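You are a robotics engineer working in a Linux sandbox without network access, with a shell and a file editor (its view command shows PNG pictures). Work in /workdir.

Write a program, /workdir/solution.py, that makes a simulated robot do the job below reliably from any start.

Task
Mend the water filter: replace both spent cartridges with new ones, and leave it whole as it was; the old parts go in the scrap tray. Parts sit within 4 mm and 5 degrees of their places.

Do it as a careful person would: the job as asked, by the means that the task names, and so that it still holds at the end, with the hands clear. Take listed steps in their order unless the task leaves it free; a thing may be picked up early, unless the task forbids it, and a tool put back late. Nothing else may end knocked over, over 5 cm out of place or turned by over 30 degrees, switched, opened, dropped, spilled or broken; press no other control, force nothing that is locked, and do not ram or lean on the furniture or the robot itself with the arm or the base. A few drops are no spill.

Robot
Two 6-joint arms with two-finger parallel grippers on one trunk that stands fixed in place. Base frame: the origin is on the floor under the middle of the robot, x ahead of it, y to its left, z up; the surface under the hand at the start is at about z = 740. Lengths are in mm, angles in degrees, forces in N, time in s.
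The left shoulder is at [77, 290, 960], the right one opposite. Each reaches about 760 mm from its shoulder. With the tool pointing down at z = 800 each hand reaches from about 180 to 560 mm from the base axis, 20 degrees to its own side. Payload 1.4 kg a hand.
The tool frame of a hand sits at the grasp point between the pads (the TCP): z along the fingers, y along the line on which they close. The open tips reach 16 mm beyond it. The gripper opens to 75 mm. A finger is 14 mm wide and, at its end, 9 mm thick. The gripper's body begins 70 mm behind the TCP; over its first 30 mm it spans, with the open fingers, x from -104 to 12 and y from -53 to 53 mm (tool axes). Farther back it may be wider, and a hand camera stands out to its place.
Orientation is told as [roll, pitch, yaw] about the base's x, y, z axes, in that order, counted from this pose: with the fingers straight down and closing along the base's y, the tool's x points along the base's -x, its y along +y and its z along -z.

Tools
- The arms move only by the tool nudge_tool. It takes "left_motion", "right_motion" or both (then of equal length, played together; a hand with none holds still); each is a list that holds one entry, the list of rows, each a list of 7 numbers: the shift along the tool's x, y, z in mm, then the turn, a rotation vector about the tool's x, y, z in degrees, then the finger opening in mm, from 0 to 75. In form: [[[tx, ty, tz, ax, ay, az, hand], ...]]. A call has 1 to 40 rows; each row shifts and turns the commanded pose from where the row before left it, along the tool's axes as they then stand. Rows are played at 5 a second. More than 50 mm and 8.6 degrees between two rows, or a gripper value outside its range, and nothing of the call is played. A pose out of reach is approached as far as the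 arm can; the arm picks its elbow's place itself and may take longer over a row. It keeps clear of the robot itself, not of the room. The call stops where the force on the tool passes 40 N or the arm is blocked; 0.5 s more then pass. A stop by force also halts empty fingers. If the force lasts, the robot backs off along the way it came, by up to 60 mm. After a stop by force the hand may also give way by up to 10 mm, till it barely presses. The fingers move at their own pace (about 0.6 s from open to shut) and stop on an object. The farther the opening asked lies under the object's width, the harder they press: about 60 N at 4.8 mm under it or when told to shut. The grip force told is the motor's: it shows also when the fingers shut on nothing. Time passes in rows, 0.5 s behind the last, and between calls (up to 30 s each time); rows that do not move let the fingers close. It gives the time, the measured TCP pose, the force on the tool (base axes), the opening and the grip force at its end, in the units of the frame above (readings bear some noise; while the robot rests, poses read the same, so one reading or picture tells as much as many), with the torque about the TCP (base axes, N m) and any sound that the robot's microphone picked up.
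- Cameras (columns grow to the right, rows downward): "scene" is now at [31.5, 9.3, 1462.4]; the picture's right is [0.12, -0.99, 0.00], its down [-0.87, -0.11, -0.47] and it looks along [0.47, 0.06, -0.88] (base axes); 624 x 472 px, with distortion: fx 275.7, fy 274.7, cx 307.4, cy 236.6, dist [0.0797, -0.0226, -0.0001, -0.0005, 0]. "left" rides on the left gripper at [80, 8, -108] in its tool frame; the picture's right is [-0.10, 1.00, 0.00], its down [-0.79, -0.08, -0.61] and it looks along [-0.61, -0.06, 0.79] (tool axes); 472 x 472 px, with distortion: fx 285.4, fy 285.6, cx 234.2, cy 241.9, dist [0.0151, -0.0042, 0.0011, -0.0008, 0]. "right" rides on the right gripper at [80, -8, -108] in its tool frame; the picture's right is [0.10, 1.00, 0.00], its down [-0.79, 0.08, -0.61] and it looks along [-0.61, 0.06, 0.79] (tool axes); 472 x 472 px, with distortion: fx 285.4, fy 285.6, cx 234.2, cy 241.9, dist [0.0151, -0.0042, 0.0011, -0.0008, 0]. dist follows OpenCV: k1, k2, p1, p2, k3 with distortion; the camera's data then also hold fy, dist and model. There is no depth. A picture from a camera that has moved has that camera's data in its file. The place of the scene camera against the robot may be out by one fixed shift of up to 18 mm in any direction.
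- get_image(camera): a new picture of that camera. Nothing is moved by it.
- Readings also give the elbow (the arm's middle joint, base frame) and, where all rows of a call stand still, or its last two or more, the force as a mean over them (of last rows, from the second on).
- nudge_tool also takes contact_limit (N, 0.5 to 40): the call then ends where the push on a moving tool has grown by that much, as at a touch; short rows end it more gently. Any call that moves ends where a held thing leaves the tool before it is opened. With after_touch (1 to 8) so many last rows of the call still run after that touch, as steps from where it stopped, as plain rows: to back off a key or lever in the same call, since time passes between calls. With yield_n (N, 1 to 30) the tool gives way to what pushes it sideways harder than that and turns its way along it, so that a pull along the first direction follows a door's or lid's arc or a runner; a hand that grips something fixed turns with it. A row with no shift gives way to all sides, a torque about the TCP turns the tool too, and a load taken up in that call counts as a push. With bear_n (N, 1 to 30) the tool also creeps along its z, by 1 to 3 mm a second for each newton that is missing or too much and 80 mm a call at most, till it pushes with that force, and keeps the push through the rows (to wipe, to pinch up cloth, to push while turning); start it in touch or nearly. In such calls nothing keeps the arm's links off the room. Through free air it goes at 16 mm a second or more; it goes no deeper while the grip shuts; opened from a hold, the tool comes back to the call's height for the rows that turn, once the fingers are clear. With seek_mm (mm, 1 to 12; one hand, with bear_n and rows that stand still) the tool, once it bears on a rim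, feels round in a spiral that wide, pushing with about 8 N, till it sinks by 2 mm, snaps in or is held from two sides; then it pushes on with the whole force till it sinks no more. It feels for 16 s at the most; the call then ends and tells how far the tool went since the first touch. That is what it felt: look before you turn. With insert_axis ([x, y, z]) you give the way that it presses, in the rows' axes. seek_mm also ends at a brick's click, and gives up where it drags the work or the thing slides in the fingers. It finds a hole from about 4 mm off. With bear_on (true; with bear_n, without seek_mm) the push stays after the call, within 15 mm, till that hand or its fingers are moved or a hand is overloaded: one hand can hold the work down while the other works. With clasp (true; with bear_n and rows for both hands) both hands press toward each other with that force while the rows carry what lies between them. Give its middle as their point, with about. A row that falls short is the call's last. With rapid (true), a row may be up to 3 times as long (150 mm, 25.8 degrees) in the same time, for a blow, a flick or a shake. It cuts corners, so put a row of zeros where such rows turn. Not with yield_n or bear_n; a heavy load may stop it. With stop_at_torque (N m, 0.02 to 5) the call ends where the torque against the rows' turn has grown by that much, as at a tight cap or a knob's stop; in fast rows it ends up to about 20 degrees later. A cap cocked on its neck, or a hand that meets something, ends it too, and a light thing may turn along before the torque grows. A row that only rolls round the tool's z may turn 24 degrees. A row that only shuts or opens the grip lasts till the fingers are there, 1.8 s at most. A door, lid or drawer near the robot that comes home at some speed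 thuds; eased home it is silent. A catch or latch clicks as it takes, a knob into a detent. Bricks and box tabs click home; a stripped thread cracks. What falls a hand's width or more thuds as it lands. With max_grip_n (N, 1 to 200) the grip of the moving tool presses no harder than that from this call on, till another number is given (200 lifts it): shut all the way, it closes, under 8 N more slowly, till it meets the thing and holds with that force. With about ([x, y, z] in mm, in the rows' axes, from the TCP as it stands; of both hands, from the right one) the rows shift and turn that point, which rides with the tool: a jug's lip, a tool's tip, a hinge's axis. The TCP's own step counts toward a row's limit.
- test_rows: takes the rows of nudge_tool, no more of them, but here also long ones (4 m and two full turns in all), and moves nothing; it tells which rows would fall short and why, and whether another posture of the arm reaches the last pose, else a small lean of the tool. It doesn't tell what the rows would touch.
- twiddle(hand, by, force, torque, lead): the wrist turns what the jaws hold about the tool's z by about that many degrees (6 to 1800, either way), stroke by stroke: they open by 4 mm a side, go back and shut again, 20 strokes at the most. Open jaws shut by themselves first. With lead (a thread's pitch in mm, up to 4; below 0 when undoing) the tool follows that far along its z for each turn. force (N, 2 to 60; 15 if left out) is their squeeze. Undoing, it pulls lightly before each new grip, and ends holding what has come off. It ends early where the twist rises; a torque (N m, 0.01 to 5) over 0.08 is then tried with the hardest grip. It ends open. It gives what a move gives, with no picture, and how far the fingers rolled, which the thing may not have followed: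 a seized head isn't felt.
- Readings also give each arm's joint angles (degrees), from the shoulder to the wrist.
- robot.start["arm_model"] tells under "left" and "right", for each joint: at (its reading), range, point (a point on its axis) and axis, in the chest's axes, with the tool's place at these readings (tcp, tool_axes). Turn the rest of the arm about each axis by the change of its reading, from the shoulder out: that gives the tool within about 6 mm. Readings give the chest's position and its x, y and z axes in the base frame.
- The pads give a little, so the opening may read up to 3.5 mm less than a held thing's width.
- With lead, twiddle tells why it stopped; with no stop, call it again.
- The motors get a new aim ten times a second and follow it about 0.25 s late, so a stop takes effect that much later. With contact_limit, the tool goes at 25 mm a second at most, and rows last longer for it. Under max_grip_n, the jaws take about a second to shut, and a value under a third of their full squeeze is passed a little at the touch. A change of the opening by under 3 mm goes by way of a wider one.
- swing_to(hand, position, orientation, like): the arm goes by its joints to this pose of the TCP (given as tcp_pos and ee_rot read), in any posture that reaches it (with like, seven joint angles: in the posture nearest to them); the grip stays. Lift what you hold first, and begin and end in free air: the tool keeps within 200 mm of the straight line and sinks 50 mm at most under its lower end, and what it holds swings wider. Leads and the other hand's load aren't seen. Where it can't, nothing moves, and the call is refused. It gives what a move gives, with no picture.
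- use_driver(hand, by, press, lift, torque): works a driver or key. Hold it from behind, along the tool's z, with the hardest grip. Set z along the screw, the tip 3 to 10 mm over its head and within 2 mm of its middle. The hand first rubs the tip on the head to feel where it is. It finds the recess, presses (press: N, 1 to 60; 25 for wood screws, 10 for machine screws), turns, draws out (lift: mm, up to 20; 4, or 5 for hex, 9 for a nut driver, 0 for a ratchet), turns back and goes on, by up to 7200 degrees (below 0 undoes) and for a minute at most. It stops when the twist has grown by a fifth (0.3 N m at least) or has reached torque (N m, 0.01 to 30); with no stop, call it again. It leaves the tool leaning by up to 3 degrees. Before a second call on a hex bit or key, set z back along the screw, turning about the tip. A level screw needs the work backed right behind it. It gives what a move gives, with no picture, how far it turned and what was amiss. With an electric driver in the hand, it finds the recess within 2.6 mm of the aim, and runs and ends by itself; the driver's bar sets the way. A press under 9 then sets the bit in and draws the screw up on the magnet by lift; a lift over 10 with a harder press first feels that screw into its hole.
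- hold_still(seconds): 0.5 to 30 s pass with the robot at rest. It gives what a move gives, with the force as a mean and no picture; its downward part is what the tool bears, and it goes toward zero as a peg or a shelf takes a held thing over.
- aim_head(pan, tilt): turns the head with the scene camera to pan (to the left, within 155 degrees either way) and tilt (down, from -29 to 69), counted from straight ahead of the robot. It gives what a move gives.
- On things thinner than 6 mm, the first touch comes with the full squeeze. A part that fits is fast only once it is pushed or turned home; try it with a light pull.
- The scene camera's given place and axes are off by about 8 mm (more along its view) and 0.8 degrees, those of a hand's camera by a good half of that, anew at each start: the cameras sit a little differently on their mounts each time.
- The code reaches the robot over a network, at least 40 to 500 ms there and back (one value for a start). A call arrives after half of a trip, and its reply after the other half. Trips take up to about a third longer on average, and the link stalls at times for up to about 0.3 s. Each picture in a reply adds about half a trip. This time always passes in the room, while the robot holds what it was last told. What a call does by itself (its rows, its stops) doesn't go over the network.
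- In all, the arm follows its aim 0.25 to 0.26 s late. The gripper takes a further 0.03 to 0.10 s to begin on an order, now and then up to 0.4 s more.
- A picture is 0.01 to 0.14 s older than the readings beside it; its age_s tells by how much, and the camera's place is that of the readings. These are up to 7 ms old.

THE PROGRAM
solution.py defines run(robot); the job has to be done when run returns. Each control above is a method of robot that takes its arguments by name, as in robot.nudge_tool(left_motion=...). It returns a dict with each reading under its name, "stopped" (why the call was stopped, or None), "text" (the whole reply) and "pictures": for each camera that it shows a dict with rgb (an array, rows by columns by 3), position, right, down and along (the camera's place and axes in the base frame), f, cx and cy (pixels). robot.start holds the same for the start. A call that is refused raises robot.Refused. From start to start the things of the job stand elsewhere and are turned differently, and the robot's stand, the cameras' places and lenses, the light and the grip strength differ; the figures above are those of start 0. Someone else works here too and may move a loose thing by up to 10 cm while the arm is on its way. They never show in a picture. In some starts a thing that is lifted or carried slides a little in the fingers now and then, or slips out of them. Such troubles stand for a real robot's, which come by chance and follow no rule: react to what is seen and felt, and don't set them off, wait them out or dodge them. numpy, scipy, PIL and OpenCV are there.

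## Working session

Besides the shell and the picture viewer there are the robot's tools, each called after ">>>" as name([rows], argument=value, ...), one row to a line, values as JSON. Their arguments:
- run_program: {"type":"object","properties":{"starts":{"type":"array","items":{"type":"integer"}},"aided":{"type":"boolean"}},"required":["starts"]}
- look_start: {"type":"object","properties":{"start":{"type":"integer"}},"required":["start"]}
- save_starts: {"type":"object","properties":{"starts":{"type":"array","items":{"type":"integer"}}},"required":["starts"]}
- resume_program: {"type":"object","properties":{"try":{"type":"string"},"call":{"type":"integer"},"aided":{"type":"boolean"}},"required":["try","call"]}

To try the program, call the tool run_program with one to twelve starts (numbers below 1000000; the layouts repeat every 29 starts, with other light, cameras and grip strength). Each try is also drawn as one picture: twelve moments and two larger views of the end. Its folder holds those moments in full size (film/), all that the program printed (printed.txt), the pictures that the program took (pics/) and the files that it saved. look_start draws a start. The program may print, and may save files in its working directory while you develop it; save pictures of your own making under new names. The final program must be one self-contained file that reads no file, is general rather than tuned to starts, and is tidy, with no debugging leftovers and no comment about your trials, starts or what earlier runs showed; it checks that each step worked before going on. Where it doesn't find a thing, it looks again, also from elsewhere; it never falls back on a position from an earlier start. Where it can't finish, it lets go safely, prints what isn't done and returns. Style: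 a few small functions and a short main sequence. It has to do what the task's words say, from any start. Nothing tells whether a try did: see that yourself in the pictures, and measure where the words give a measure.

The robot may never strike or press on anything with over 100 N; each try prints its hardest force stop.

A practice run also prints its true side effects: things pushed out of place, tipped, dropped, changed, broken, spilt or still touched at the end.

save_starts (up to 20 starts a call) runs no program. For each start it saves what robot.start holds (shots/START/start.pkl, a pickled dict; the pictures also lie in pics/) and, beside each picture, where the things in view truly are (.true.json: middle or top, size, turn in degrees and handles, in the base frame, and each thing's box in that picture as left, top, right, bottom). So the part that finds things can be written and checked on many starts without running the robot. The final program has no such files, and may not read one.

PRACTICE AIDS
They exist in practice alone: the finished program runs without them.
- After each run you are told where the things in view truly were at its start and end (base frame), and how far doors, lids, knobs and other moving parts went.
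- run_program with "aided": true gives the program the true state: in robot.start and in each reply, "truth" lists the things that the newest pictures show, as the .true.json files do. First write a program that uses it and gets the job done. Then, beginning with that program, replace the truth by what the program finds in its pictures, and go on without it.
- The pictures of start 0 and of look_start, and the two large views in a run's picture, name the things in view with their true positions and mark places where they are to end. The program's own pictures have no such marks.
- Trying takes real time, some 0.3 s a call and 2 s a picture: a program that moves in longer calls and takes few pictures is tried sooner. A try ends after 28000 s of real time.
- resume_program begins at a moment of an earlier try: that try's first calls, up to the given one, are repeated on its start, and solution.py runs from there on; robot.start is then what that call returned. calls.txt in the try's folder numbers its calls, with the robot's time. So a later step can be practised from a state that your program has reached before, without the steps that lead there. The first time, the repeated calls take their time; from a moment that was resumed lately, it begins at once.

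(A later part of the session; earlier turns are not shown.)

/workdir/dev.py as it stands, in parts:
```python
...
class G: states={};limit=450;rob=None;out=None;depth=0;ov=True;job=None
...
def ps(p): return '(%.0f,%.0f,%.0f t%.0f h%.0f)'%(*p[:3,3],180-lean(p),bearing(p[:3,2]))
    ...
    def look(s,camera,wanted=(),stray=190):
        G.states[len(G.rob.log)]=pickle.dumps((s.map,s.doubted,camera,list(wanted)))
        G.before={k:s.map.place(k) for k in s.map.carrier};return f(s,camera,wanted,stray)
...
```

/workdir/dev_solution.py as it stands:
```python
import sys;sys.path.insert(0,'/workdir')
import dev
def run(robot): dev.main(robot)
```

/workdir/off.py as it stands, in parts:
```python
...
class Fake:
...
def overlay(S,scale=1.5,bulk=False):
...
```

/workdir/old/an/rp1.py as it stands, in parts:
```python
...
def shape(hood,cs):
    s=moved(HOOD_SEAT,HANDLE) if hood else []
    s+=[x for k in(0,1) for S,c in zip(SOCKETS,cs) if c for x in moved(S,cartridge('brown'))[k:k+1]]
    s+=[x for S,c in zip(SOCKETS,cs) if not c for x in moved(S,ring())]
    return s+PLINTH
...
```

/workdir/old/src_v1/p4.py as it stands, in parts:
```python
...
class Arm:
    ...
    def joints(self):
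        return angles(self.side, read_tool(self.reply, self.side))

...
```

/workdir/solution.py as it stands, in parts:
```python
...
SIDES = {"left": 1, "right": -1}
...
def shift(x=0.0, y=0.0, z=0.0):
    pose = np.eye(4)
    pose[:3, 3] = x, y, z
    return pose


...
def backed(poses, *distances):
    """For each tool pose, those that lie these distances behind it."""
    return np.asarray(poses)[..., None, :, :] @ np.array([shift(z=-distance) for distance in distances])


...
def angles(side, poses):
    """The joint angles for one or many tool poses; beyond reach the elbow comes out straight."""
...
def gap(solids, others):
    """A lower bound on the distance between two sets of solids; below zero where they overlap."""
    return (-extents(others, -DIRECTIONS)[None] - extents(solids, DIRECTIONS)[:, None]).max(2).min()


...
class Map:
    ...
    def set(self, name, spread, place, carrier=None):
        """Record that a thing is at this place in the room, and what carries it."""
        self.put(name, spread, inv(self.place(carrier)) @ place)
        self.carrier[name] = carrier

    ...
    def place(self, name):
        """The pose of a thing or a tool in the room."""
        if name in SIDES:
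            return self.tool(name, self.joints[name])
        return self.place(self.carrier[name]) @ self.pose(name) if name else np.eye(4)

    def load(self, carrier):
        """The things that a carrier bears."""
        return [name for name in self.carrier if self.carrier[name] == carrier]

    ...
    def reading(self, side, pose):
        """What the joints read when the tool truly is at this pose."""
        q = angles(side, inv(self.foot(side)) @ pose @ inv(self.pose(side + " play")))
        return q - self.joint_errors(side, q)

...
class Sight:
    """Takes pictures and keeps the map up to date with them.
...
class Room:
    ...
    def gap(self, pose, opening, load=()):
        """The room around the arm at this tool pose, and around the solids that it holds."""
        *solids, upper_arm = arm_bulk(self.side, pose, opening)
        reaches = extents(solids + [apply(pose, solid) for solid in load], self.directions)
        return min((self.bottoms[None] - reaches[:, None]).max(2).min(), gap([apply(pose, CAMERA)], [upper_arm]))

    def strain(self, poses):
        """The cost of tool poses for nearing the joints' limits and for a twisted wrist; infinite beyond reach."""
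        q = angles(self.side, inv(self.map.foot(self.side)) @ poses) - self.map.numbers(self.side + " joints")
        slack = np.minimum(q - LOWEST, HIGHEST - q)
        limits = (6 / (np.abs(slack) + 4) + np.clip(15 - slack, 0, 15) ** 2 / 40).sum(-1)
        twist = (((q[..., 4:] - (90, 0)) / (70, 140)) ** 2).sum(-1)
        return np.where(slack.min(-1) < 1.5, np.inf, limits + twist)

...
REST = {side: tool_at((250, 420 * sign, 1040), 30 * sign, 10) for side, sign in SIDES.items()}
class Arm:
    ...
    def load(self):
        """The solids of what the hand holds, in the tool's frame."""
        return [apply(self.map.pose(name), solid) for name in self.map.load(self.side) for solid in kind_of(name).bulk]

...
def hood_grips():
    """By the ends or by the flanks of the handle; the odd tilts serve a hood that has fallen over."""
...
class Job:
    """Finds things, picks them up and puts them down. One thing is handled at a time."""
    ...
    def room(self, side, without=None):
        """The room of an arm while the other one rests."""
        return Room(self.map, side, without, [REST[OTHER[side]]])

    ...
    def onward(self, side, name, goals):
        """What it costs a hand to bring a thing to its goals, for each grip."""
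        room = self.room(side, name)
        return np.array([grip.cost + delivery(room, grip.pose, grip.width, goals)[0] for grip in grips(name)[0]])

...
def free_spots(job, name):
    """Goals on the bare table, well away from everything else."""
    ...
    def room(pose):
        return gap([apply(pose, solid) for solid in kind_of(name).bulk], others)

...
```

View /workdir/runs/027_start107/film.png

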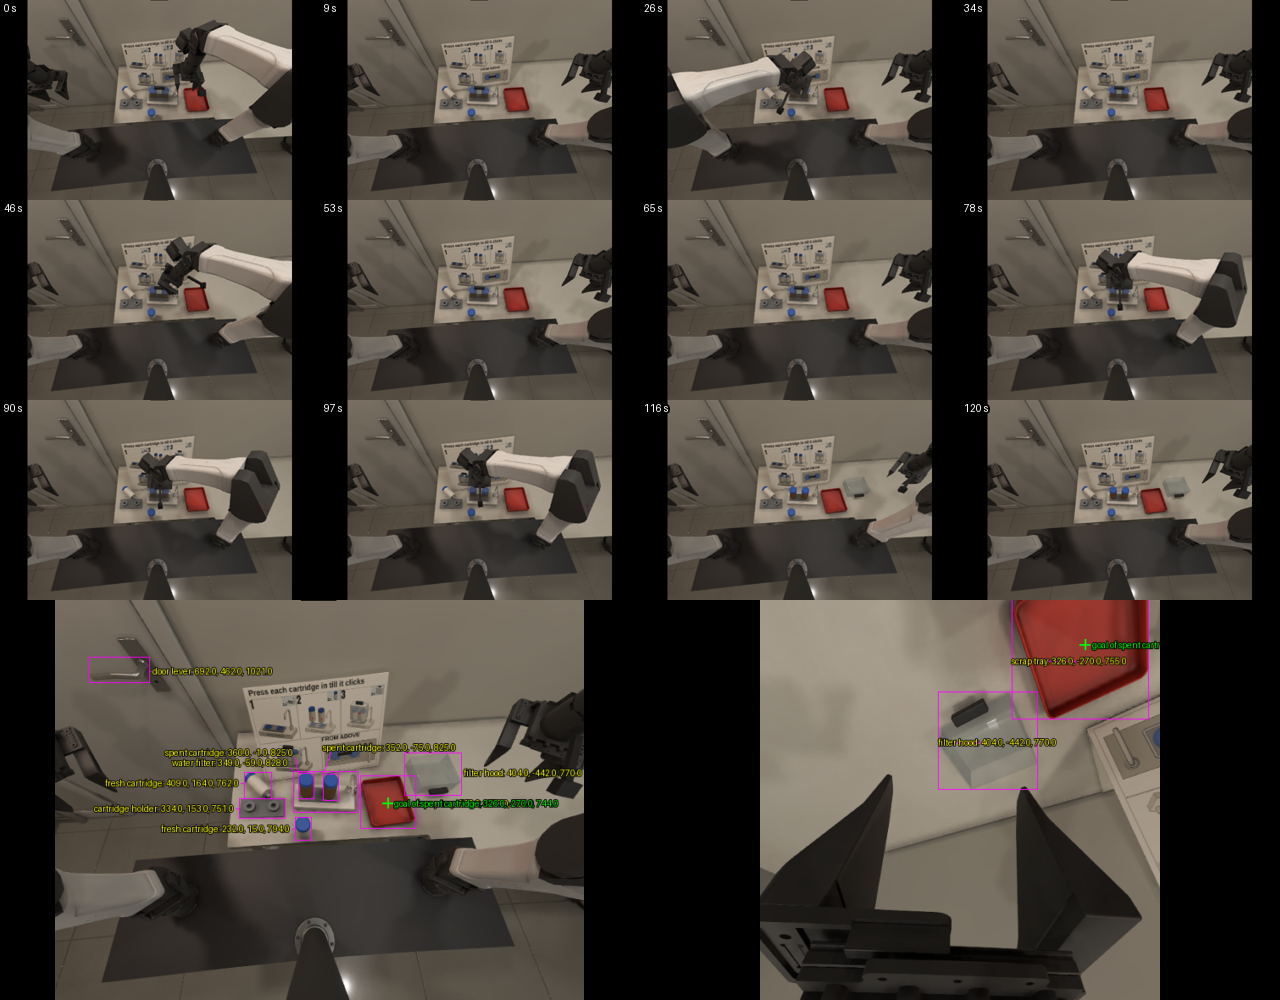

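```bash
cd /workdir && cp solution.py old/solution_027.py; cat tr.sh; cat sim.py; cat fuzz2.py; cp dev_solution.py solution.py
```

```text
# tr.sh run from to : trace lines by call number
awk -v a=$2 -v b=$3 '$1>=a && $1<=b' runs/$1/trace.txt | sed -E 's/ +/ /g; s/\[ /[/g' | cut -c1-${4:-190}
"""kinematic test of the planner on true layouts"""
from off import *
import os
def true_poses(i):
    T=lay.things(i);g=lambda n:[t for t in T if t['name']==n];P={}
    h=g('filter hood')[0];P['filter']=shift(*h['centre'][:2],740)@turn(z=h['yaw'])
    t=g('scrap tray');P['tray']=shift(*t[0]['centre'][:2],740)@turn(z=t[0]['yaw'])
    old=pickle.load(open(f'v/poses{i}.pkl','rb')) if os.path.exists(f'v/poses{i}.pkl') else {}
    fix=P['filter']@inv(old['filter']) if old else None
    for n,k in(('leaflet','filter leaflet'),('holder','cartridge holder')):
        t=g(k)
        if t: P[n]=shift(*t[0]['centre'][:2],740)@turn(z=t[0]['yaw'])
        elif n in old: P[n]=fix@old[n]
        elif n=='leaflet': P[n]=shift(h['centre'][0]+215,h['centre'][1],740)@turn(z=-90)
    for k,t in enumerate(g('fresh cartridge')):
        p=shift(*t['centre'])@shift(z=46)
        if t['tilt']>5:
            o=min((old[n] for n in FRESH),key=lambda o:norm(apply(o,(0,0,-46))-t['centre']));p=o.copy();p[:3,3]+=t['centre']-apply(o,(0,0,-46))
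        P[FRESH[k]]=p
    return P
class SimRobot:
    class Refused(Exception): pass
    def __init__(s,start): s.start=start
class SimSight(Sight):
    def check_camera(s,side): return True
    def look(s,camera,wanted=(),stray=0):
        if camera!="scene" and len(s.job.eyes)==2 and camera==s.job.eyes[1] and not s.job.notes[-1].startswith("eye") and s.map.load(s.job.eyes[0]): p=s.map.place(camera);s.job.notes.append("eye t%.0f h%.0f"%(180-lean(p),bearing(p[:3,2])))
        m=s.map;s.job.looks+=1;s.tuned|=set(SIDES)
        if not m.carrier:
            for n,p in s.P.items(): m.set(n,np.zeros(6),p)
            for n,p in MOUNTED.items(): m.set(n,np.zeros(6),m.place('filter')@p,'filter')
            f=s.P['filter'][:3,3];t=s.P['tray'][:3,3]
            s.bare=(GRID[:,0]>f[0]-120)&(GRID[:,0]<f[0]+300)&(GRID[:,1]<f[1]+380)&(GRID[:,1]>t[1]-350)
        return list(m.carrier)
class SimArm(Arm):
    def follow(s,goals,fine=1):
        s.job.rows+=len(goals)+3;s.job.calls+=1
        for q in goals:
            if np.minimum(q-LOWEST,HIGHEST-q).min()<-3: print('   OUT OF RANGE',s.side,q);break
        s.map.joints[s.side]=goals[-1];return np.zeros(6)
    def push(s,f): s.heard='snap';s.move(shift(z=-8*(f>4.5))@s.pose())
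    def jaws(s,o):
        s.opening=o;s.job.rows+=4
        s.map.width[s.side]=o if o else s.job.nextw
def patch(job,V):
    og=job.grasp
    def grasp(arm,name,grip,spin):
        job.nextw=grip.width;p=job.map.place(name)@spin@grip.pose
        job.notes.append('%s:%s%s t%.0f h%.0f'%(name[:2],arm.side[0],'LOW' if grip.pose[2,3]<-30 and name!='hood' else 'w%d'%grip.width if name=='hood' else '',180-lean(p),bearing(p[:3,2])))
        og(arm,name,grip,spin)
    job.grasp=grasp
    orl=job.release
    def release(arm):
        p=arm.pose();job.notes.append('->(%.0f,%.0f) t%.0f h%.0f l%.0f|'%(*p[:2,3],180-lean(p),bearing(p[:3,2]),lean(job.map.place(arm.held()))))
        n=arm.held();P=job.map.place(n)
        if n=='hood' : P[2,3]=770 if P[2,3]>750 else 740
        elif n in FRESH: P[2,3]-=2
        else: P[2,3]+=4
        job.map.set(n,np.zeros(6),P,arm.side)
        orl(arm)
    job.release=release
_route=Room.route
def route(s,goal,opening,load):
    t=time.time()
    try: r=_route(s,goal,opening,load)
    except Trouble:
        p=s.map.place(s.side);print('   route fail',s.side,p[:3,3],'gap %.1f'%s.gap(p,opening,load),s.map.joints[s.side],'->',goal[:3,3],'gap %.1f'%s.gap(goal,opening,load),s.map.reading(s.side,goal));raise
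    if VERB: print('   route',s.side,len(r),'%.1fs'%(time.time()-t),goal[:3,3],s.map.reading(s.side,goal))
    return r
Room.route=route
VERB='-v' in sys.argv
def persist(job,step,*names):
    try: step(job,*names)
    except Trouble as t: print('   FAIL',step.__name__,names,t);return str(t)
lib.persist=persist
def main(i,V=False):
    st=pickle.load(open(f'shots/{i}/start.pkl','rb'));lib.Sight,lib.Arm=SimSight,SimArm
    J=lib.Job;holder=[]
    def make(robot):
        job=J(robot);job.sight.P=true_poses(i);job.sight.job=job;job.rows=job.calls=job.looks=0;job.notes=[]
        for a in job.arms.values(): a.job=job
        patch(job,V);holder.append(job);return job
    lib.Job=make;t=time.time()
    lib.print=lambda *a:0
    try: lib.run(SimRobot(st))
    finally: lib.Job=J
    job=holder[0];print(i,'%.0fs rows %d looks %d'%(time.time()-t,job.rows,job.looks),' '.join(job.notes),flush=True)
    return job
if __name__=='__main__':
    for i in [int(a) for a in sys.argv[1:] if a!='-v']: main(i)
"""kinematic test: a cartridge that has rolled against something"""
from fuzz import *
import collections
def trial(seed):
    P=layout(seed);g=np.random.default_rng(seed+999);t=P['tray'][:3,3];n='fresh 2';del P[n]
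    def G_(p): return min(gap(blk(n,p),blk(b,P[b])) for b in P)
    while 1:
        a=g.uniform(0,360) if g.random()<.5 else g.choice([0,90,180,270])+bearing(P['filter'][:3,0])+g.normal(0,4)
        p=shift(*t+(g.uniform(-105,160),g.uniform(90,480),0))@turn(z=a)@shift(46,0,22)@turn(y=90)
        if G_(p)<1: continue
        d=g.choice([-2,2])
        for k in range(30):
            if G_(p@shift(y=d))<0: break
            p=p@shift(y=d)
        else: continue
        break
    near=min(P,key=lambda b:gap(blk(n,p),blk(b,P[b])));P[n]=p;sim.true_poses=lambda i:P
    def run(robot):
        job=lib.Job(robot);job.sight.look('scene')
        for a in job.arms.values(): a.rest()
        job.map.set('hood',np.zeros(6),shift(*t+(50,-250,0)))
        for k,s in enumerate(SPENT): job.map.set(s,np.zeros(6),shift(*t+(-40+80*k,46,26))@turn(x=-90))
        job.map.set('fresh 1',np.zeros(6),job.map.place('filter')@SOCKETS[0],'filter')
        job.notes.append('seed %d at %s %s h%.0f:'%(seed,near,apply(p,(0,0,-46))[:2].round(),bearing(p[:3,2])))
        lib.persist(job,lib.install)
    lib.run=run;sim.main(0)
for s in (range(int(A[1]),int(A[2])) if A[0]=='r' else map(int,A)): trial(s)
```

>>> run_program(starts=[107], aided=true)

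```text
start 107: the program ran to its end; ended at 561 s after 262 calls; force stops 0; side effects: none; picture: runs/028_start107/film.png
truly, at the start (base frame, mm): water filter middle [349.0, -59.0, 828.0], turned -96.0 degrees; filter hood middle [356.0, -38.0, 839.0], turned -96.0 degrees; fresh cartridge middle [409.0, 164.0, 762.0], turned 132.0 degrees; fresh cartridge middle [232.0, 15.0, 794.0], turned -4.0 degrees; spent cartridge middle [360.0, -1.0, 825.0], turned -96.0 degrees; spent cartridge middle [352.0, -75.0, 825.0], turned -96.0 degrees; filter scrap top [335.0, -290.0, 744.0], turned -90.0 degrees; scrap tray middle [335.0, -290.0, 755.0], turned -90.0 degrees; filter leaflet middle [551.0, -56.0, 873.0], turned -84.0 degrees; cartridge holder middle [334.0, 153.0, 751.0], turned -92.0 degrees; door lever middle [692.0, 462.0, 1021.0], turned to -0.0 degrees (shut 0.0, open 40.0)
truly, at the end (base frame, mm): water filter middle [349.0, -59.0, 828.0], turned -96.0 degrees; filter hood middle [356.0, -39.0, 839.0], turned -95.0 degrees; fresh cartridge middle [359.0, -3.0, 825.0], turned 54.0 degrees; fresh cartridge middle [352.0, -75.0, 825.0], turned 36.0 degrees; spent cartridge middle [394.0, -287.0, 766.0], turned -180.0 degrees; spent cartridge middle [282.0, -275.0, 766.0], turned 177.0 degrees; filter scrap top [335.0, -288.0, 744.0], turned -91.0 degrees; scrap tray middle [335.0, -288.0, 755.0], turned -91.0 degrees; cartridge holder middle [333.0, 153.0, 751.0], turned -92.0 degrees; door lever middle [692.0, 462.0, 1021.0], turned to -0.0 degrees (shut 0.0, open 40.0)
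truly, parts that move: door lever turns from 0 (shut) to 40 (open) degrees: -0 at the start, -0 to -0 on the way, -0 at the end

calls 263 t 560.7 cpu 92
```

```bash
cd /workdir && cat mont.py; cat off.py | head -60; python3 - <<'E'
import cv2,numpy as np
R='runs/027_start107/pics/'
ims=[cv2.imread(R+n) for n in ('045_right.png','054_right.png','061_right.png')]
a=np.hstack(ims)
s=cv2.imread(R+'063_scene.png');f=cv2.imread('runs/027_start107/film/09_97s.png');f=cv2.resize(f,(624,472))
b=np.hstack([f,s]);b=np.pad(b,((0,0),(0,a.shape[1]-b.shape[1]),(0,0)))
cv2.imwrite('v/f107.png',np.vstack([a,b]))
E
sh tr.sh 028_start107 20 60
```

```text
import sys,cv2,numpy as np
def mont(files,out,cols=3,scale=1.0,crop=None,labels=None):
    ims=[]
    for i,f in enumerate(files):
        im=cv2.imread(f) if isinstance(f,str) else f.copy()
        if crop: im=im[crop[1]:crop[3],crop[0]:crop[2]]
        im=cv2.resize(im,None,fx=scale,fy=scale,interpolation=cv2.INTER_CUBIC if scale>=1 else cv2.INTER_AREA)
        lab=labels[i] if labels else (f[-28:] if isinstance(f,str) else str(i))
        cv2.putText(im,lab,(3,14),0,0.45,(0,255,255),1)
        ims.append(im)
    h=max(i.shape[0] for i in ims); w=max(i.shape[1] for i in ims)
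    rows=(len(ims)+cols-1)//cols
    M=np.zeros((rows*h,cols*w,3),np.uint8)
    for k,im in enumerate(ims):
        M[k//cols*h:k//cols*h+im.shape[0],k%cols*w:k%cols*w+im.shape[1]]=im
    cv2.imwrite(out,M)
if __name__=='__main__':
    mont(sys.argv[4:],sys.argv[1],int(sys.argv[2]),float(sys.argv[3]))
"""offline helpers"""
import sys;sys.path.insert(0,'/workdir')
from lib import *
import lib,pickle,lay,time
from mont import mont
np.set_printoptions(precision=1,suppress=True,linewidth=200)
class Fake:
    def __init__(s,start): s.start=start;s.pics=dict(start['pictures'])
    def get_image(s,camera): return {'pictures':s.pics}
_pic=Sight.picture
def picture(s,camera):
    s.view=_pic(s,camera);return s.view
Sight.picture=picture
_vi=View.__init__
def vi(s,camera,p): _vi(s,camera,p);s.rgb=p['rgb']
View.__init__=vi
def draw(view,im,pose,looks,others,scale):
    sp,n,col,so=outline(view,pose,layered(view,pose,looks,others,view.hidden))
    if not len(sp): return
    px=view.project(apply(pose,sp));off,w=edges(view,px,n,col,2)
    for q,o,ww in zip(px,off,w): cv2.circle(im,tuple(((q+.5)*scale*16-8).astype(int)),14,(0,255,0) if ww>.3 and abs(o)<1 else (0,0,255),-1,cv2.LINE_AA,4)
def overlay(S,scale=1.5,bulk=False):
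    view=S.view;m=S.map
    im=view.rgb[...,::-1].copy();cs=cv2.findContours(view.hidden,cv2.RETR_LIST,cv2.CHAIN_APPROX_NONE)[0];cv2.drawContours(im,cs,-1,(255,0,255),1)
    im=cv2.resize(im,None,fx=scale,fy=scale,interpolation=cv2.INTER_CUBIC);eye=inv(m.eye(view))
    for n in m.carrier:
        if m.carrier[n]!='filter': draw(view,im,eye@m.place(n),S.looks(n),S.others(view,n),scale)
        if bulk:
            for b in kind_of(n).bulk:
                p=apply(eye@m.place(n),b)
                if p[:,2].min()>15: cv2.polylines(im,[cv2.convexHull((view.project(p)*scale).astype(np.int32))],True,(255,255,0),1)
    return im
TN={'tray':'scrap tray','filter':'water filter','leaflet':'filter leaflet','holder':'cartridge holder','hood':'filter hood','fresh':'fresh cartridge','spent':'spent cartridge'}
MID={'tray':(0,0,15),'filter':(20.8,-4.3,88),'leaflet':(0,0,133),'holder':(0,0,11),'hood':(0,0,69.5),'fresh':(0,0,-46),'spent':(0,0,-46)}
def errors(m,T):
    out={}
    for n in m.carrier:
        k=n.split()[0];c=apply(m.place(n),MID[k]);ts=[t for t in T if t['name']==TN[k]]
        if ts: t=min(ts,key=lambda t:norm(c-t['centre']));out[n]=(c-t['centre'],lean(m.place(n))-(t.get('tilt')or 0) if k in('fresh','spent') else (bearing(m.place(n)[:3,0])-t['yaw']+90)%180-90)
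    return out
def fmt(E): return ' '.join('%s(%.0f,%.0f,%.0f|%.0f)'%(n.replace(' ',''),*e,a) for n,(e,a) in E.items())
 20 67 =travel (250,420,1040 t10 h30) l miss [-1.8 0.1 -3.1] [-0.2 0.8 0.3] F[0 0 -2] w75.0
 20 67 grasp right hood (352,-36,911 t30 h-6) grip (-0,-3,141 t30 h90)
 21 69 =jaws 75 F[2 0 0] w75.0
 22 74 =travel (313,-32,980 t30 h-6) r miss [-0.1 0. -1.8] [0.1 0.5 -0.3] F[1 0 -1] w75.0
 23 76 =move (313,-32,980 t30 h-6) r miss [0.8 -1. -1.3] [0.2 0.2 -0.3] F[2 3 2] w75.0
 23 76 =settle r miss [0.8 -1. -1.3] [0.2 0.2 -0.3] F[2 3 2] w75.0
 24 76 =look right fir let(-2,3,0|0) fr2 ERR 
 25 79 =move (335,-34,941 t30 h-6) r miss [-1.8 0.6 -0.3] [0.2 0. -0. ] F[-1 0 0] w75.0
 26 80 =settle r miss [-0.3 1.2 -0.1] [0.1 -0.2 0.2] F[1 1 1] w75.0
 27 80 =look right fir let fr2 ERR 
 28 83 =move (352,-36,910 t30 h-6) r miss [-0.9 -0.5 0.3] [0.1 0.2 0.2] F[-1 0 -1] w75.0
 28 83 =settle r miss [-0.9 -0.5 0.3] [0.1 0.2 0.2] F[-1 0 -1] w75.0
 29 85 =jaws 0 F[-2 -1 1] w59.1
 30 87 =move (351,-37,936 t30 h-6) r miss [-0.7 -0.8 -3.4] [0.5 0.5 -0.1] F[1 1 -3] w59.1
 31 91 =move (351,-37,1037 t30 h-6) r miss [0.1 -1.2 0.5] [-0. -0.2 0.3] F[-4 -3 -5] w59.1
 32 91 =look right fir hod(1,1,-3|0)[in hand [0.3 -5.1 141.7] l0] let fr2 ERR 
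 33 100 =travel (395,-638,937 t30 h-30) r miss [-0.8 -2.3 3.6] [0.5 0.3 0.5] F[3 -3 1] w59.1
 34 102 =move (395,-638,937 t30 h-30) r miss [-1.3 -1.6 -1.2] [0.4 0.4 0.4] F[2 -4 0] w59.1
 34 102 =settle r miss [-1.3 -1.6 -1.2] [0.4 0.4 0.4] F[2 -4 0] w59.1
 35 102 =look right hod[in hand [0.3 -5.2 141.7] l0] ERR hood(7,-0,0|0)
 36 104 =move (395,-638,897 t30 h-30) r miss [-1.8 -0.2 1.9] [0.3 0.1 0.4] F[-2 2 -2] w59.1
 38 108 =settle r miss [-0.8 -0.4 1.4] [0.2 -0.1 0.4] F[1 -1 -1] w59.1
 39 108 =look right hod[in hand [0.3 -5.3 141.7] l0] ERR hood(7,-0,-0|1)
 40 111 =move (395,-638,879 t30 h-30) r miss [-0.3 -2. 2.6] [0.3 -0.3 0.2] F[-1 1 -1] w59.1
 41 112 =push 3 z880.5 F[-1 1 2] w59.1
 42 114 =push 0 z881.1 F[0 0 1] w59.1
 42 114 release hood at [398.6 -643.5 739.4] lean 0
 43 116 =jaws 69 F[0 0 2] w69.3
 44 118 =move (364,-622,941 t30 h-31) r miss [1.5 -0. -4.4] [-0.1 0.3 0.1] F[-1 0 -1] w69.3
 45 118 =look right hod ERR hood(6,-2,-0|1)
 45 118 scrap spent 1
 45 118 pick spent 1
 45 118 grasp right spent 1 (351,-74,855 t15 h84) grip (-2,0,-15 t15 h0)
 46 123 =jaws 62 F[0 1 -1] w62.2
 47 129 =travel (349,-95,932 t15 h84) r miss [-1.1 -1.9 -3.6] [-0.3 0.5 0.3] F[0 -1 -1] w62.2
 48 130 =move (349,-95,932 t15 h84) r miss [0.3 -0.8 -1.9] [-0.2 0.3 0.2] F[-2 -1 -1] w62.2
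 48 130 =settle r miss [0.3 -0.8 -1.9] [-0.2 0.3 0.2] F[-2 -1 -1] w62.2
 49 130 =look right fir let fr1 fr2 ERR 
 50 133 =move (350,-84,889 t15 h84) r miss [1.8 -1.7 -2.7] [-0.2 0.2 0.2] F[-1 -2 0] w62.2
 52 136 =settle r miss [0.3 0.4 -2.4] [-0.3 0.1 -0.2] F[2 1 0] w62.2
 53 136 =look right fir let fr1 fr2 ERR 
 54 140 =move (351,-75,855 t15 h84) r miss [1.4 0. 2.9] [-0. -0.2 -0.3] F[0 -1 0] w62.2
 55 141 =settle r miss [0.6 -0.1 1.3] [0. -0.2 -0.1] F[-2 -2 -1] w62.2
 56 143 =jaws 0 F[1 -1 0] w43.1
 57 145 !! None pop 
 57 145 =move (351,-75,882 t15 h84) r miss [1.6 0.9 2.7] [0.5 -0.4 -0.1] F[-1 -2 -1] w43.1
 58 147 =move (351,-75,912 t15 h84) r miss [-0.1 -0.6 -0.8] [0. -0. -0.1] F[0 -1 -2] w43.1
 59 147 =look right sp1(0,0,-2|1)[in hand [-2.6 -0.3 -12.5] l1] let fr1 ERR 
 60 158 =travel (286,-302,864 t35 h91) r miss [-1.1 0.1 -0.7] [0.6 -0.2 -0.6] F[0 -1 -2] w43.1
```

View /workdir/v/f107.png

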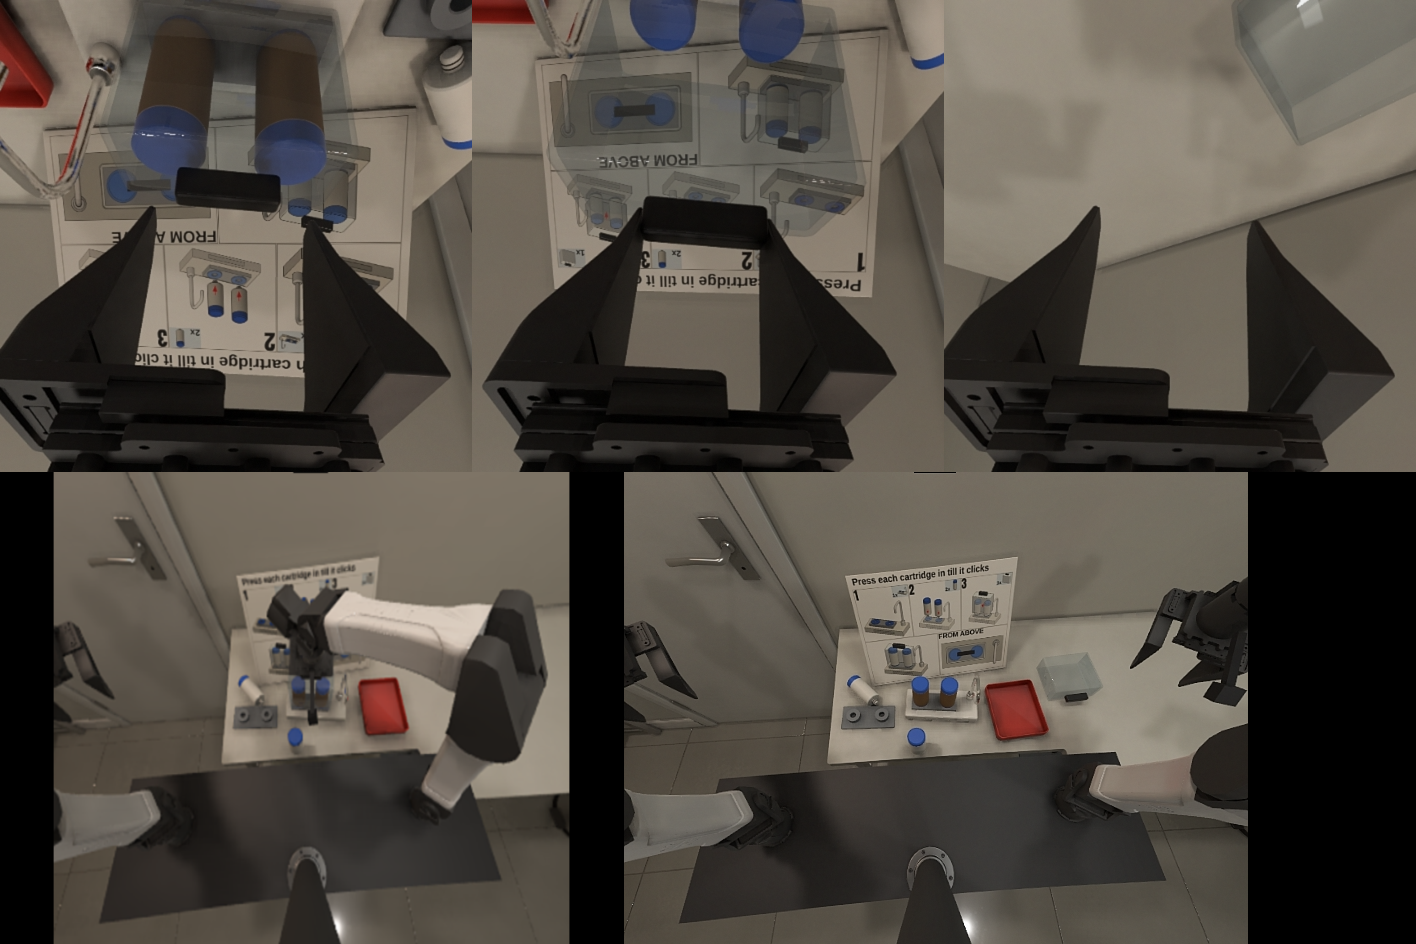

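```bash
cd /workdir && cp old/solution_027.py solution.py && cat fuzz.py && cat ed.py && cat > lie.py <<'E'
from off import *
import dev
st=pickle.load(open('runs/028_start107/states.pkl','rb'));L=pickle.load(open('runs/028_start107/log.pkl','rb'))
m,d,c,w=pickle.loads(st[45])
import json
def pic(n):
    p=json.load(open(f'runs/027_start107/pics/{n}.json'));p['rgb']=cv2.imread(f'runs/027_start107/pics/{n}.png')[...,::-1];return p
print({k:v for k,v in pic('063_scene').items() if k!='rgb'})
for s in SIDES: m.joints[s]=m.reading(s,REST[s])
m.set('hood',np.full(6,6),shift(380,-400,740))
S=Sight(Fake({'pictures':{'scene':pic('063_scene')}}),m);S.doubted={'hood'}
class R: log=[0];last={'time_s':0};truth=None
dev.G.rob=R;dev.G.out=sys.stdout;dev.G.ov=False
print(S.look('scene',['hood']));print(m.place('hood'))
cv2.imwrite('v/o.png',overlay(S,2))
pickle.dump((m,S.bare),open('v/m107.pkl','wb'))
job=Job.__new__(Job);job.map=m;job.sight=S;job.troubles=0
goals=free_spots(job,'hood');print(len(goals))
for side in SIDES:
    on=job.onward(side,'hood',goals);room=job.room(side,'hood')
    for g,o in zip(hood_grips(),on):
        p=m.place('hood')@g.pose
        if p[2,2]<-.3 and g.width>20: print(side,dev.ps(p),'onward',o,'strain',room.strain(backed(p,0,40,80)),[round(room.gap(q,75)) for q in backed(p,0,40,80)],angles(side,backed(p,0,80)).round().tolist())
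E
python3 lie.py
```

```text
"""kinematic planner test on random layouts"""
import sys;A=sys.argv[1:];sys.argv=sys.argv[:1]+[a for a in A if a=='-v']
import sim
from sim import *
def blk(n,p): return [apply(p,s) for s in kind_of(n).bulk]
def layout(seed):
    g=np.random.default_rng(seed);t=np.array([g.choice([335,385,435,485]),g.choice([-340,-290,-240,-240,-190,-140]),740.])
    at=lambda x,y,a:shift(*t+(x,y,0))@turn(z=a)
    while 1:
        P={'tray':at(0,0,-90),'filter':at(g.uniform(-50,50),g.uniform(213,262),np.clip(g.normal(-88,15),-120,-55)),
           'leaflet':at(g.uniform(205,236),g.uniform(120,271),g.normal(-90,2)),'holder':at(35,440,-90)}
        lying=g.random()<.35
        if lying: P['holder']=at(g.uniform(-27,60),g.uniform(419,448),g.normal(-90,12))
        if all(gap(blk(a,P[a]),blk(b,P[b]))>3 for a in P for b in P if a<b): break
    for n in FRESH:
        while 1:
            lie=lying and n==FRESH[1]
            p=at(g.uniform(-105,205),g.uniform(330 if lie or g.random()<.5 else 100,530),g.uniform(0,360))
            p=p@(shift(46,0,22)@turn(y=90) if lie else STANDING)
            if all(gap(blk(n,p),blk(b,P[b]))>(2 if lie else 25 if b!='holder' else 10) for b in P): P[n]=p;break
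    return P
def show(P):
    return 'tray %s filt %s %.0f '%(P['tray'][:2,3],P['filter'][:2,3],bearing(P['filter'][:3,0]))+' '.join('%s l%.0f h%.0f'%(apply(P[n],(0,0,-46))[:2],lean(P[n]),bearing(P[n][:3,2])) for n in FRESH)
if __name__=='__main__':
    seeds=range(int(A[1]),int(A[2])) if A[0]=='r' else [int(a) for a in A if a!='-v']
    for seed in seeds:
        P=layout(seed);sim.true_poses=lambda i:P;print('seed',seed,show(P));lib.CHANCE=np.random.default_rng(0);sim.main(0)
def sub(f,a,b,n=1):
    f='/workdir/src/'+f+'.py' if '.' not in f else f
    s=open(f).read();assert s.count(a)>=1,('missing',a);assert n==0 or s.count(a)==n,('count',s.count(a),a);open(f,'w').write(s.replace(a,b))
def cut(f,a,b,new):
    f='/workdir/src/'+f+'.py' if '.' not in f else f
    s=open(f).read();i=s.index(a);j=s.index(b,i+1) if b else len(s);open(f,'w').write(s[:i]+new+s[j:])
{'position': [26.3, -4.7, 1458.0], 'right': [-0.0655, -0.9979, 0.0], 'down': [-0.9057, 0.0595, -0.4197], 'along': [0.4188, -0.0275, -0.9077], 'f': 261.8, 'cx': 307.4, 'cy': 236.6, 'fy': 260.8, 'dist': [0.0797, -0.0226, -0.0001, -0.0005, 0], 'model': 'radial', 'age_s': 0.04}
  0    0  =look scene fir hod(98,-40,30|100) try(-10,21,0|0) let(7,-6,0|0) fr1
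['spent 1', 'spent 2', 'filter', 'fresh 1', 'tray', 'leaflet', 'hood']
[[   0.1   -0.    -1.   478.3]
 [  -1.    -0.    -0.1 -440.2]
 [  -0.     1.    -0.   770.2]
 [   0.     0.     0.     1. ]]
300
left (339,-451,770 t42 h5) onward inf strain [inf inf inf] [-5, -9, -8] [[75.0, 87.0, 14.0, 70.0, 132.0, 76.0], [79.0, 83.0, 14.0, 78.0, 132.0, 81.0]]
left (338,-451,769 t52 h5) onward inf strain [inf inf inf] [-26, -18, -13] [[77.0, 89.0, 14.0, 68.0, 142.0, 76.0], [82.0, 85.0, 14.0, 77.0, 142.0, 84.0]]
left (337,-451,767 t72 h5) onward inf strain [inf inf inf] [-83, -109, -107] [[82.0, 99.0, 14.0, 58.0, 162.0, -101.0], [88.0, 96.0, 14.0, 77.0, 162.0, -83.0]]
left (338,-451,768 t62 h5) onward inf strain [inf inf inf] [-80, -91, -78] [[82.0, 96.0, 14.0, 64.0, 152.0, -98.0], [87.0, 93.0, 14.0, 76.0, 152.0, -87.0]]
left (338,-451,769 t52 h5) onward inf strain [inf inf inf] [-73, -67, -50] [[81.0, 94.0, 14.0, 67.0, 142.0, -97.0], [86.0, 90.0, 14.0, 77.0, 142.0, -90.0]]
left (339,-451,770 t42 h5) onward inf strain [inf inf inf] [-62, -44, -30] [[80.0, 92.0, 14.0, 70.0, 132.0, -98.0], [84.0, 87.0, 14.0, 78.0, 132.0, -92.0]]
left (340,-451,771 t32 h6) onward inf strain [inf inf inf] [-45, -25, -16] [[79.0, 90.0, 14.0, 73.0, 122.0, -98.0], [82.0, 85.0, 14.0, 80.0, 122.0, -95.0]]
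left (342,-451,772 t17 h7) onward inf strain [inf inf inf] [-15, -2, -11] [[76.0, 88.0, 14.0, 76.0, 107.0, -100.0], [78.0, 82.0, 14.0, 83.0, 107.0, -98.0]]
left (344,-451,772 t2 h23) onward inf strain [inf inf inf] [14, 20, -4] [[73.0, 86.0, 14.0, 80.0, 92.0, -103.0], [73.0, 80.0, 14.0, 86.0, 92.0, -103.0]]
right (339,-451,770 t42 h5) onward 11.51870853476009 strain [inf inf inf] [7, -9, -8] [[-38.0, 18.0, 149.0, -21.0, 62.0, -34.0], [-48.0, -3.0, 152.0, 3.0, 57.0, -44.0]]
right (338,-451,769 t52 h5) onward 11.367645179081876 strain [inf inf inf] [3, -9, -8] [[-43.0, 22.0, 156.0, -39.0, 54.0, -33.0], [-56.0, -1.0, 160.0, -11.0, 46.0, -47.0]]
right (337,-451,767 t72 h5) onward 3.2446056919519335 strain [inf inf inf] [-80, -73, -43] [[-57.0, 75.0, 152.0, -104.0, 33.0, 151.0], [-80.0, 56.0, 158.0, -50.0, 19.0, 108.0]]
right (338,-451,768 t62 h5) onward 3.404909848838589 strain [inf inf inf] [-71, -57, -37] [[-56.0, 60.0, 157.0, -80.0, 39.0, 141.0], [-77.0, 39.0, 162.0, -36.0, 29.0, 109.0]]
right (338,-451,769 t52 h5) onward 3.998954005069252 strain [inf inf inf] [-54, -39, -37] [[-54.0, 45.0, 159.0, -58.0, 48.0, 136.0], [-71.0, 22.0, 163.0, -22.0, 40.0, 113.0]]
right (339,-451,770 t42 h5) onward 4.712865013896641 strain [inf inf inf] [-29, -24, -30] [[-50.0, 33.0, 158.0, -38.0, 56.0, 134.0], [-64.0, 8.0, 161.0, -6.0, 51.0, 118.0]]
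right (340,-451,771 t32 h6) onward 6.740675602920414 strain [inf inf inf] [-4, -6, -16] [[-46.0, 25.0, 154.0, -20.0, 65.0, 134.0], [-56.0, 0.0, 155.0, 8.0, 62.0, 124.0]]
right (342,-451,772 t17 h7) onward 14.204688941721926 strain [inf inf inf] [16, 29, 22] [[-40.0, 20.0, 145.0, 4.0, 78.0, 137.0], [-44.0, 0.0, 142.0, 27.0, 77.0, 133.0]]
right (344,-451,772 t2 h23) onward 14.919240305042177 strain [inf inf inf] [16, 55, 65] [[-34.0, 22.0, 132.0, 25.0, 88.0, 142.0], [-34.0, 9.0, 126.0, 44.0, 88.0, 141.0]]
```

```bash
cd /workdir && grep -l "TROUBLE" runs/*/trace.txt | while read f; do echo "$f: $(grep TROUBLE $f | awk '{$2="";print}' | sed 's/ \+/ /g; s/TROUBLE//' | cut -c1-60 | head -4 | tr '\n' ';')"; done | cut -c1-260; grep -n "hod([^)]*|[6-9][0-9])\|hod([^)]*|1[0-9][0-9])" runs/*/trace.txt | cut -c1-200 | head
```

```text
runs/015_start9/trace.txt: 137  not found: spent 1;201  not found: spent 1;265  not found: spent 1;329  not found: spent 1;
runs/016_start0/trace.txt: 110  filter is not where it was;159  the right arm was stopped;160  fresh 2 cannot be passed to the other hand;161  fresh 2 cannot be passed to the other hand;
runs/016_start22/trace.txt: 134  spent 2 cannot be brought to its place;173  spent 2 cannot be brought to its place;208  spent 2 cannot be brought to its place;241  spent 2 cannot be brought to its place;
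runs/016_start9/trace.txt: 131  fresh 1 did not click;148  fresh 1 did not click;168  fresh 1 did not click;187  fresh 1 did not click;
runs/017_start0/trace.txt: 58  tray is not where it was;202  fresh 2 does not sit right;240  the left arm was stopped;267  the left arm was stopped;
runs/017_start22/trace.txt: 180  the left arm was stopped;207  the left arm was stopped;213  filter is not where it was;236  the left arm was stopped;
runs/018_start1/trace.txt: 71  tray is not where it was;144  the left arm was stopped;162  filter is not where it was;171  filter is not where it was;
runs/018_start18/trace.txt: 27  the right arm was stopped;93  not found: hood;157  not found: hood;221  not found: hood;
runs/018_start22/trace.txt: 211  filter is not where it was;220  filter is not where it was;229  filter is not where it was;238  filter is not where it was;
runs/018_start23/trace.txt: 77  not found: leaflet;146  not found: leaflet;219  not found: leaflet;292  not found: leaflet;
runs/018_start7/trace.txt: 205  filter is not where it was;214  filter is not where it was;223  filter is not where it was;232  filter is not where it was;
runs/019_start1/trace.txt: 24  filter is not where it was;28  filter is not where it was;32  filter is not where it was;36  filter is not where it was;
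runs/019_start18/trace.txt: 67  tray is not where it was;
runs/019_start22/trace.txt: 70  tray is not where it was;114  tray is not where it was;
runs/019_start23/trace.txt: 239  the cartridge did not click;301  the left arm was stopped;306  the left arm was stopped;311  the left arm was stopped;
runs/019_start7/trace.txt: 209  the left arm was stopped;214  the left arm was stopped;219  the left arm was stopped;224  the left arm was stopped;
runs/019_start8/trace.txt: 239  the left arm was stopped;244  the left arm was stopped;249  the left arm was stopped;254  the left arm was stopped;
runs/020_start43/trace.txt: 135  the right arm was stopped;140  the right arm was stopped;
runs/020_start45/trace.txt: 32  the right arm was stopped;38  no hand can take hood;38  no hand can take hood;38  no hand can take hood;
runs/020_start48/trace.txt: 35  the right arm was stopped;
runs/020_start49/trace.txt: 30  the right arm was stopped;
runs/021_start36/trace.txt: 241  filter is not where it was;
runs/021_start37/trace.txt: 28  the right arm finds no free way;235  hood cannot be brought to its place;237  hood cannot be brought to its place;239  hood cannot be brought to its place;
runs/021_start51/trace.txt: 66  tray is not where it was;
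runs/021_start55/trace.txt: 33  the right arm was stopped;119  the right arm was stopped;
runs/024_start74/trace.txt: 204  the right arm was stopped;
runs/025_start55/trace.txt: 209  the right arm was stopped;
runs/025_start89/trace.txt: 125  the left arm was stopped;
runs/026_start104/trace.txt: 132  the right arm was stopped;
runs/020_start45/trace.txt:45: 38  107    =look scene fir hod(-50,152,26|92) try let hor fr1 fr2 ERR hood(11,-9,-6|2) tray(8,-7,-0|2) fresh2(-2,3,1|1)
```

```bash
cd /workdir && grep -n "^def \|^class \|^    def " src/p8.py src/p9.py | cut -c1-110; wc -l src/*.py; cat hb.sh; cat sim.sh
```

```text
src/p8.py:15:def hood_grips():
src/p8.py:24:def cartridge_grips():
src/p8.py:33:def grips(name):
src/p8.py:38:def foot_of(name):
src/p8.py:42:def opening_for(width):
src/p8.py:46:def second_grips(name, held, costs):
src/p8.py:55:def offers(side):
src/p8.py:63:def delivery(room, grip, width, goals):
src/p8.py:71:class Job:
src/p8.py:74:    def __init__(self, robot):
src/p8.py:80:    def whim(self, *shape):
src/p8.py:84:    def room(self, side, without=None):
src/p8.py:88:    def face(self, side, point, aside=0, others=None):
src/p8.py:102:    def nearest_free(self, point):
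src/p8.py:106:    def outlooks(self, names):
src/p8.py:120:    def find(self, *names):
src/p8.py:134:    def watch(self, name):
src/p8.py:140:    def home_in(self, arm, aim, stages, name):
src/p8.py:153:    def grasp(self, arm, name, grip, spin):
src/p8.py:172:    def onward(self, side, name, goals):
src/p8.py:177:    def over_filter(self, name):
src/p8.py:180:    def holds(self, side, name, rise, onward):
src/p8.py:200:    def pick(self, name, goals):
src/p8.py:214:    def lift(self, arm, rise):
src/p8.py:223:    def meeting(self, giver, taker, name, goals):
src/p8.py:244:    def hand_over(self, name, goals):
src/p8.py:256:    def deliverer(self, name, goals):
src/p8.py:272:    def bring(self, name, goals, stages):
src/p8.py:290:    def touch(self):
src/p8.py:297:    def release(self, arm):
src/p8.py:308:    def set_down(self, name, goals):
src/p8.py:316:    def lose(self, name):
src/p8.py:322:    def recover(self):
src/p9.py:8:def survey(job):
src/p9.py:26:def free_spots(job, name):
src/p9.py:39:def tray_spots(job, name):
src/p9.py:43:    def room(pose):
src/p9.py:58:def offset(job, name, seat):
src/p9.py:65:def mount(job, name, seats):
src/p9.py:73:def put_back(job, name):
src/p9.py:78:def park_hood(job):
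src/p9.py:84:def take_off_hood(job):
src/p9.py:91:def scrap(job, name):
src/p9.py:92:    def in_tray():
src/p9.py:103:def press_home(job, arm, aim):
src/p9.py:111:def lower_home(job, arm, aim):
src/p9.py:116:def seat(job, name, seats, goals, stages, lower):
src/p9.py:132:def next_fresh(job):
src/p9.py:140:def install(job):
src/p9.py:149:def put_on_hood(job):
src/p9.py:159:def persist(job, step, *names):
src/p9.py:172:def let_go(job):
src/p9.py:182:def check_tray(job):
src/p9.py:187:def run(robot):
  140 src/p1.py
  121 src/p2.py
  164 src/p3.py
  148 src/p4.py
  235 src/p5.py
   98 src/p6.py
  115 src/p7.py
  334 src/p8.py
  204 src/p9.py
 1559 total
export OMP_NUM_THREADS=1
i=0; for r in "$@"; do i=$((i+1)); if [ $((i%2)) = 1 ]; then A="$A $r"; else B="$B $r"; fi; done
python3 hb.py a $A & python3 hb.py b $B; wait
python3 - <<'F'
import pickle,numpy as np
np.set_printoptions(precision=2,suppress=True,linewidth=200)
R=pickle.load(open('/tmp/hb_a.pkl','rb'))+pickle.load(open('/tmp/hb_b.pkl','rb'))
for kind in ('hood','spent','fresh'):
  for own in (1,0):
    X=[r for r in R if r[2].startswith(kind) and r[3]==own]
    print(kind,own,len(X),'seen %.2f'%np.mean([r[4] for r in X]),'q',np.percentile([r[5] for r in X],[5,25,50,90]),'best',np.percentile([r[6] for r in X],[5,25,50]),'tilt',np.percentile([abs(r[8]) for r in X],[50,90,98]))
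X=[r for r in R if r[9] and r[2][0]!='s']
for kind in 'fh':
    Y=[r for r in X if r[2][0]==kind]
    print(kind,len(Y),'lateral',np.percentile([np.hypot(*r[7][:2]) for r in Y],[50,75,90,100]),'z',np.percentile([abs(r[7][2]) for r in Y],[50,90,100]),'tilt',np.percentile([abs(r[8]) for r in Y],[50,90,100]))
print([(r[0][4:].replace('start',''),r[1],r[2][0],r[7].round(1).tolist(),round(r[8],1)) for r in X if np.hypot(*r[7][:2])>2.8 or abs(r[8])>2])
F
export OMP_NUM_THREADS=1; python3 sim.py 8 22 23 26 9 13 0 1 2 3 4 5 6 7 10 > /tmp/a 2>&1 & python3 sim.py 11 12 14 15 16 17 18 19 20 21 24 25 27 28 > /tmp/b 2>&1; wait; cat /tmp/a /tmp/b | sed -E 's/ eye t[0-9]+ h-?[0-9]+/ E/g; s/ h-?[0-9]+//g; s/ l[0-9]+\|/|/g; s/\([-0-9,]+\)//g; s/rows //; s/looks [0-9]+ //; s/ -> t/>/g; s/ t/ /g' | cut -c1-250
```

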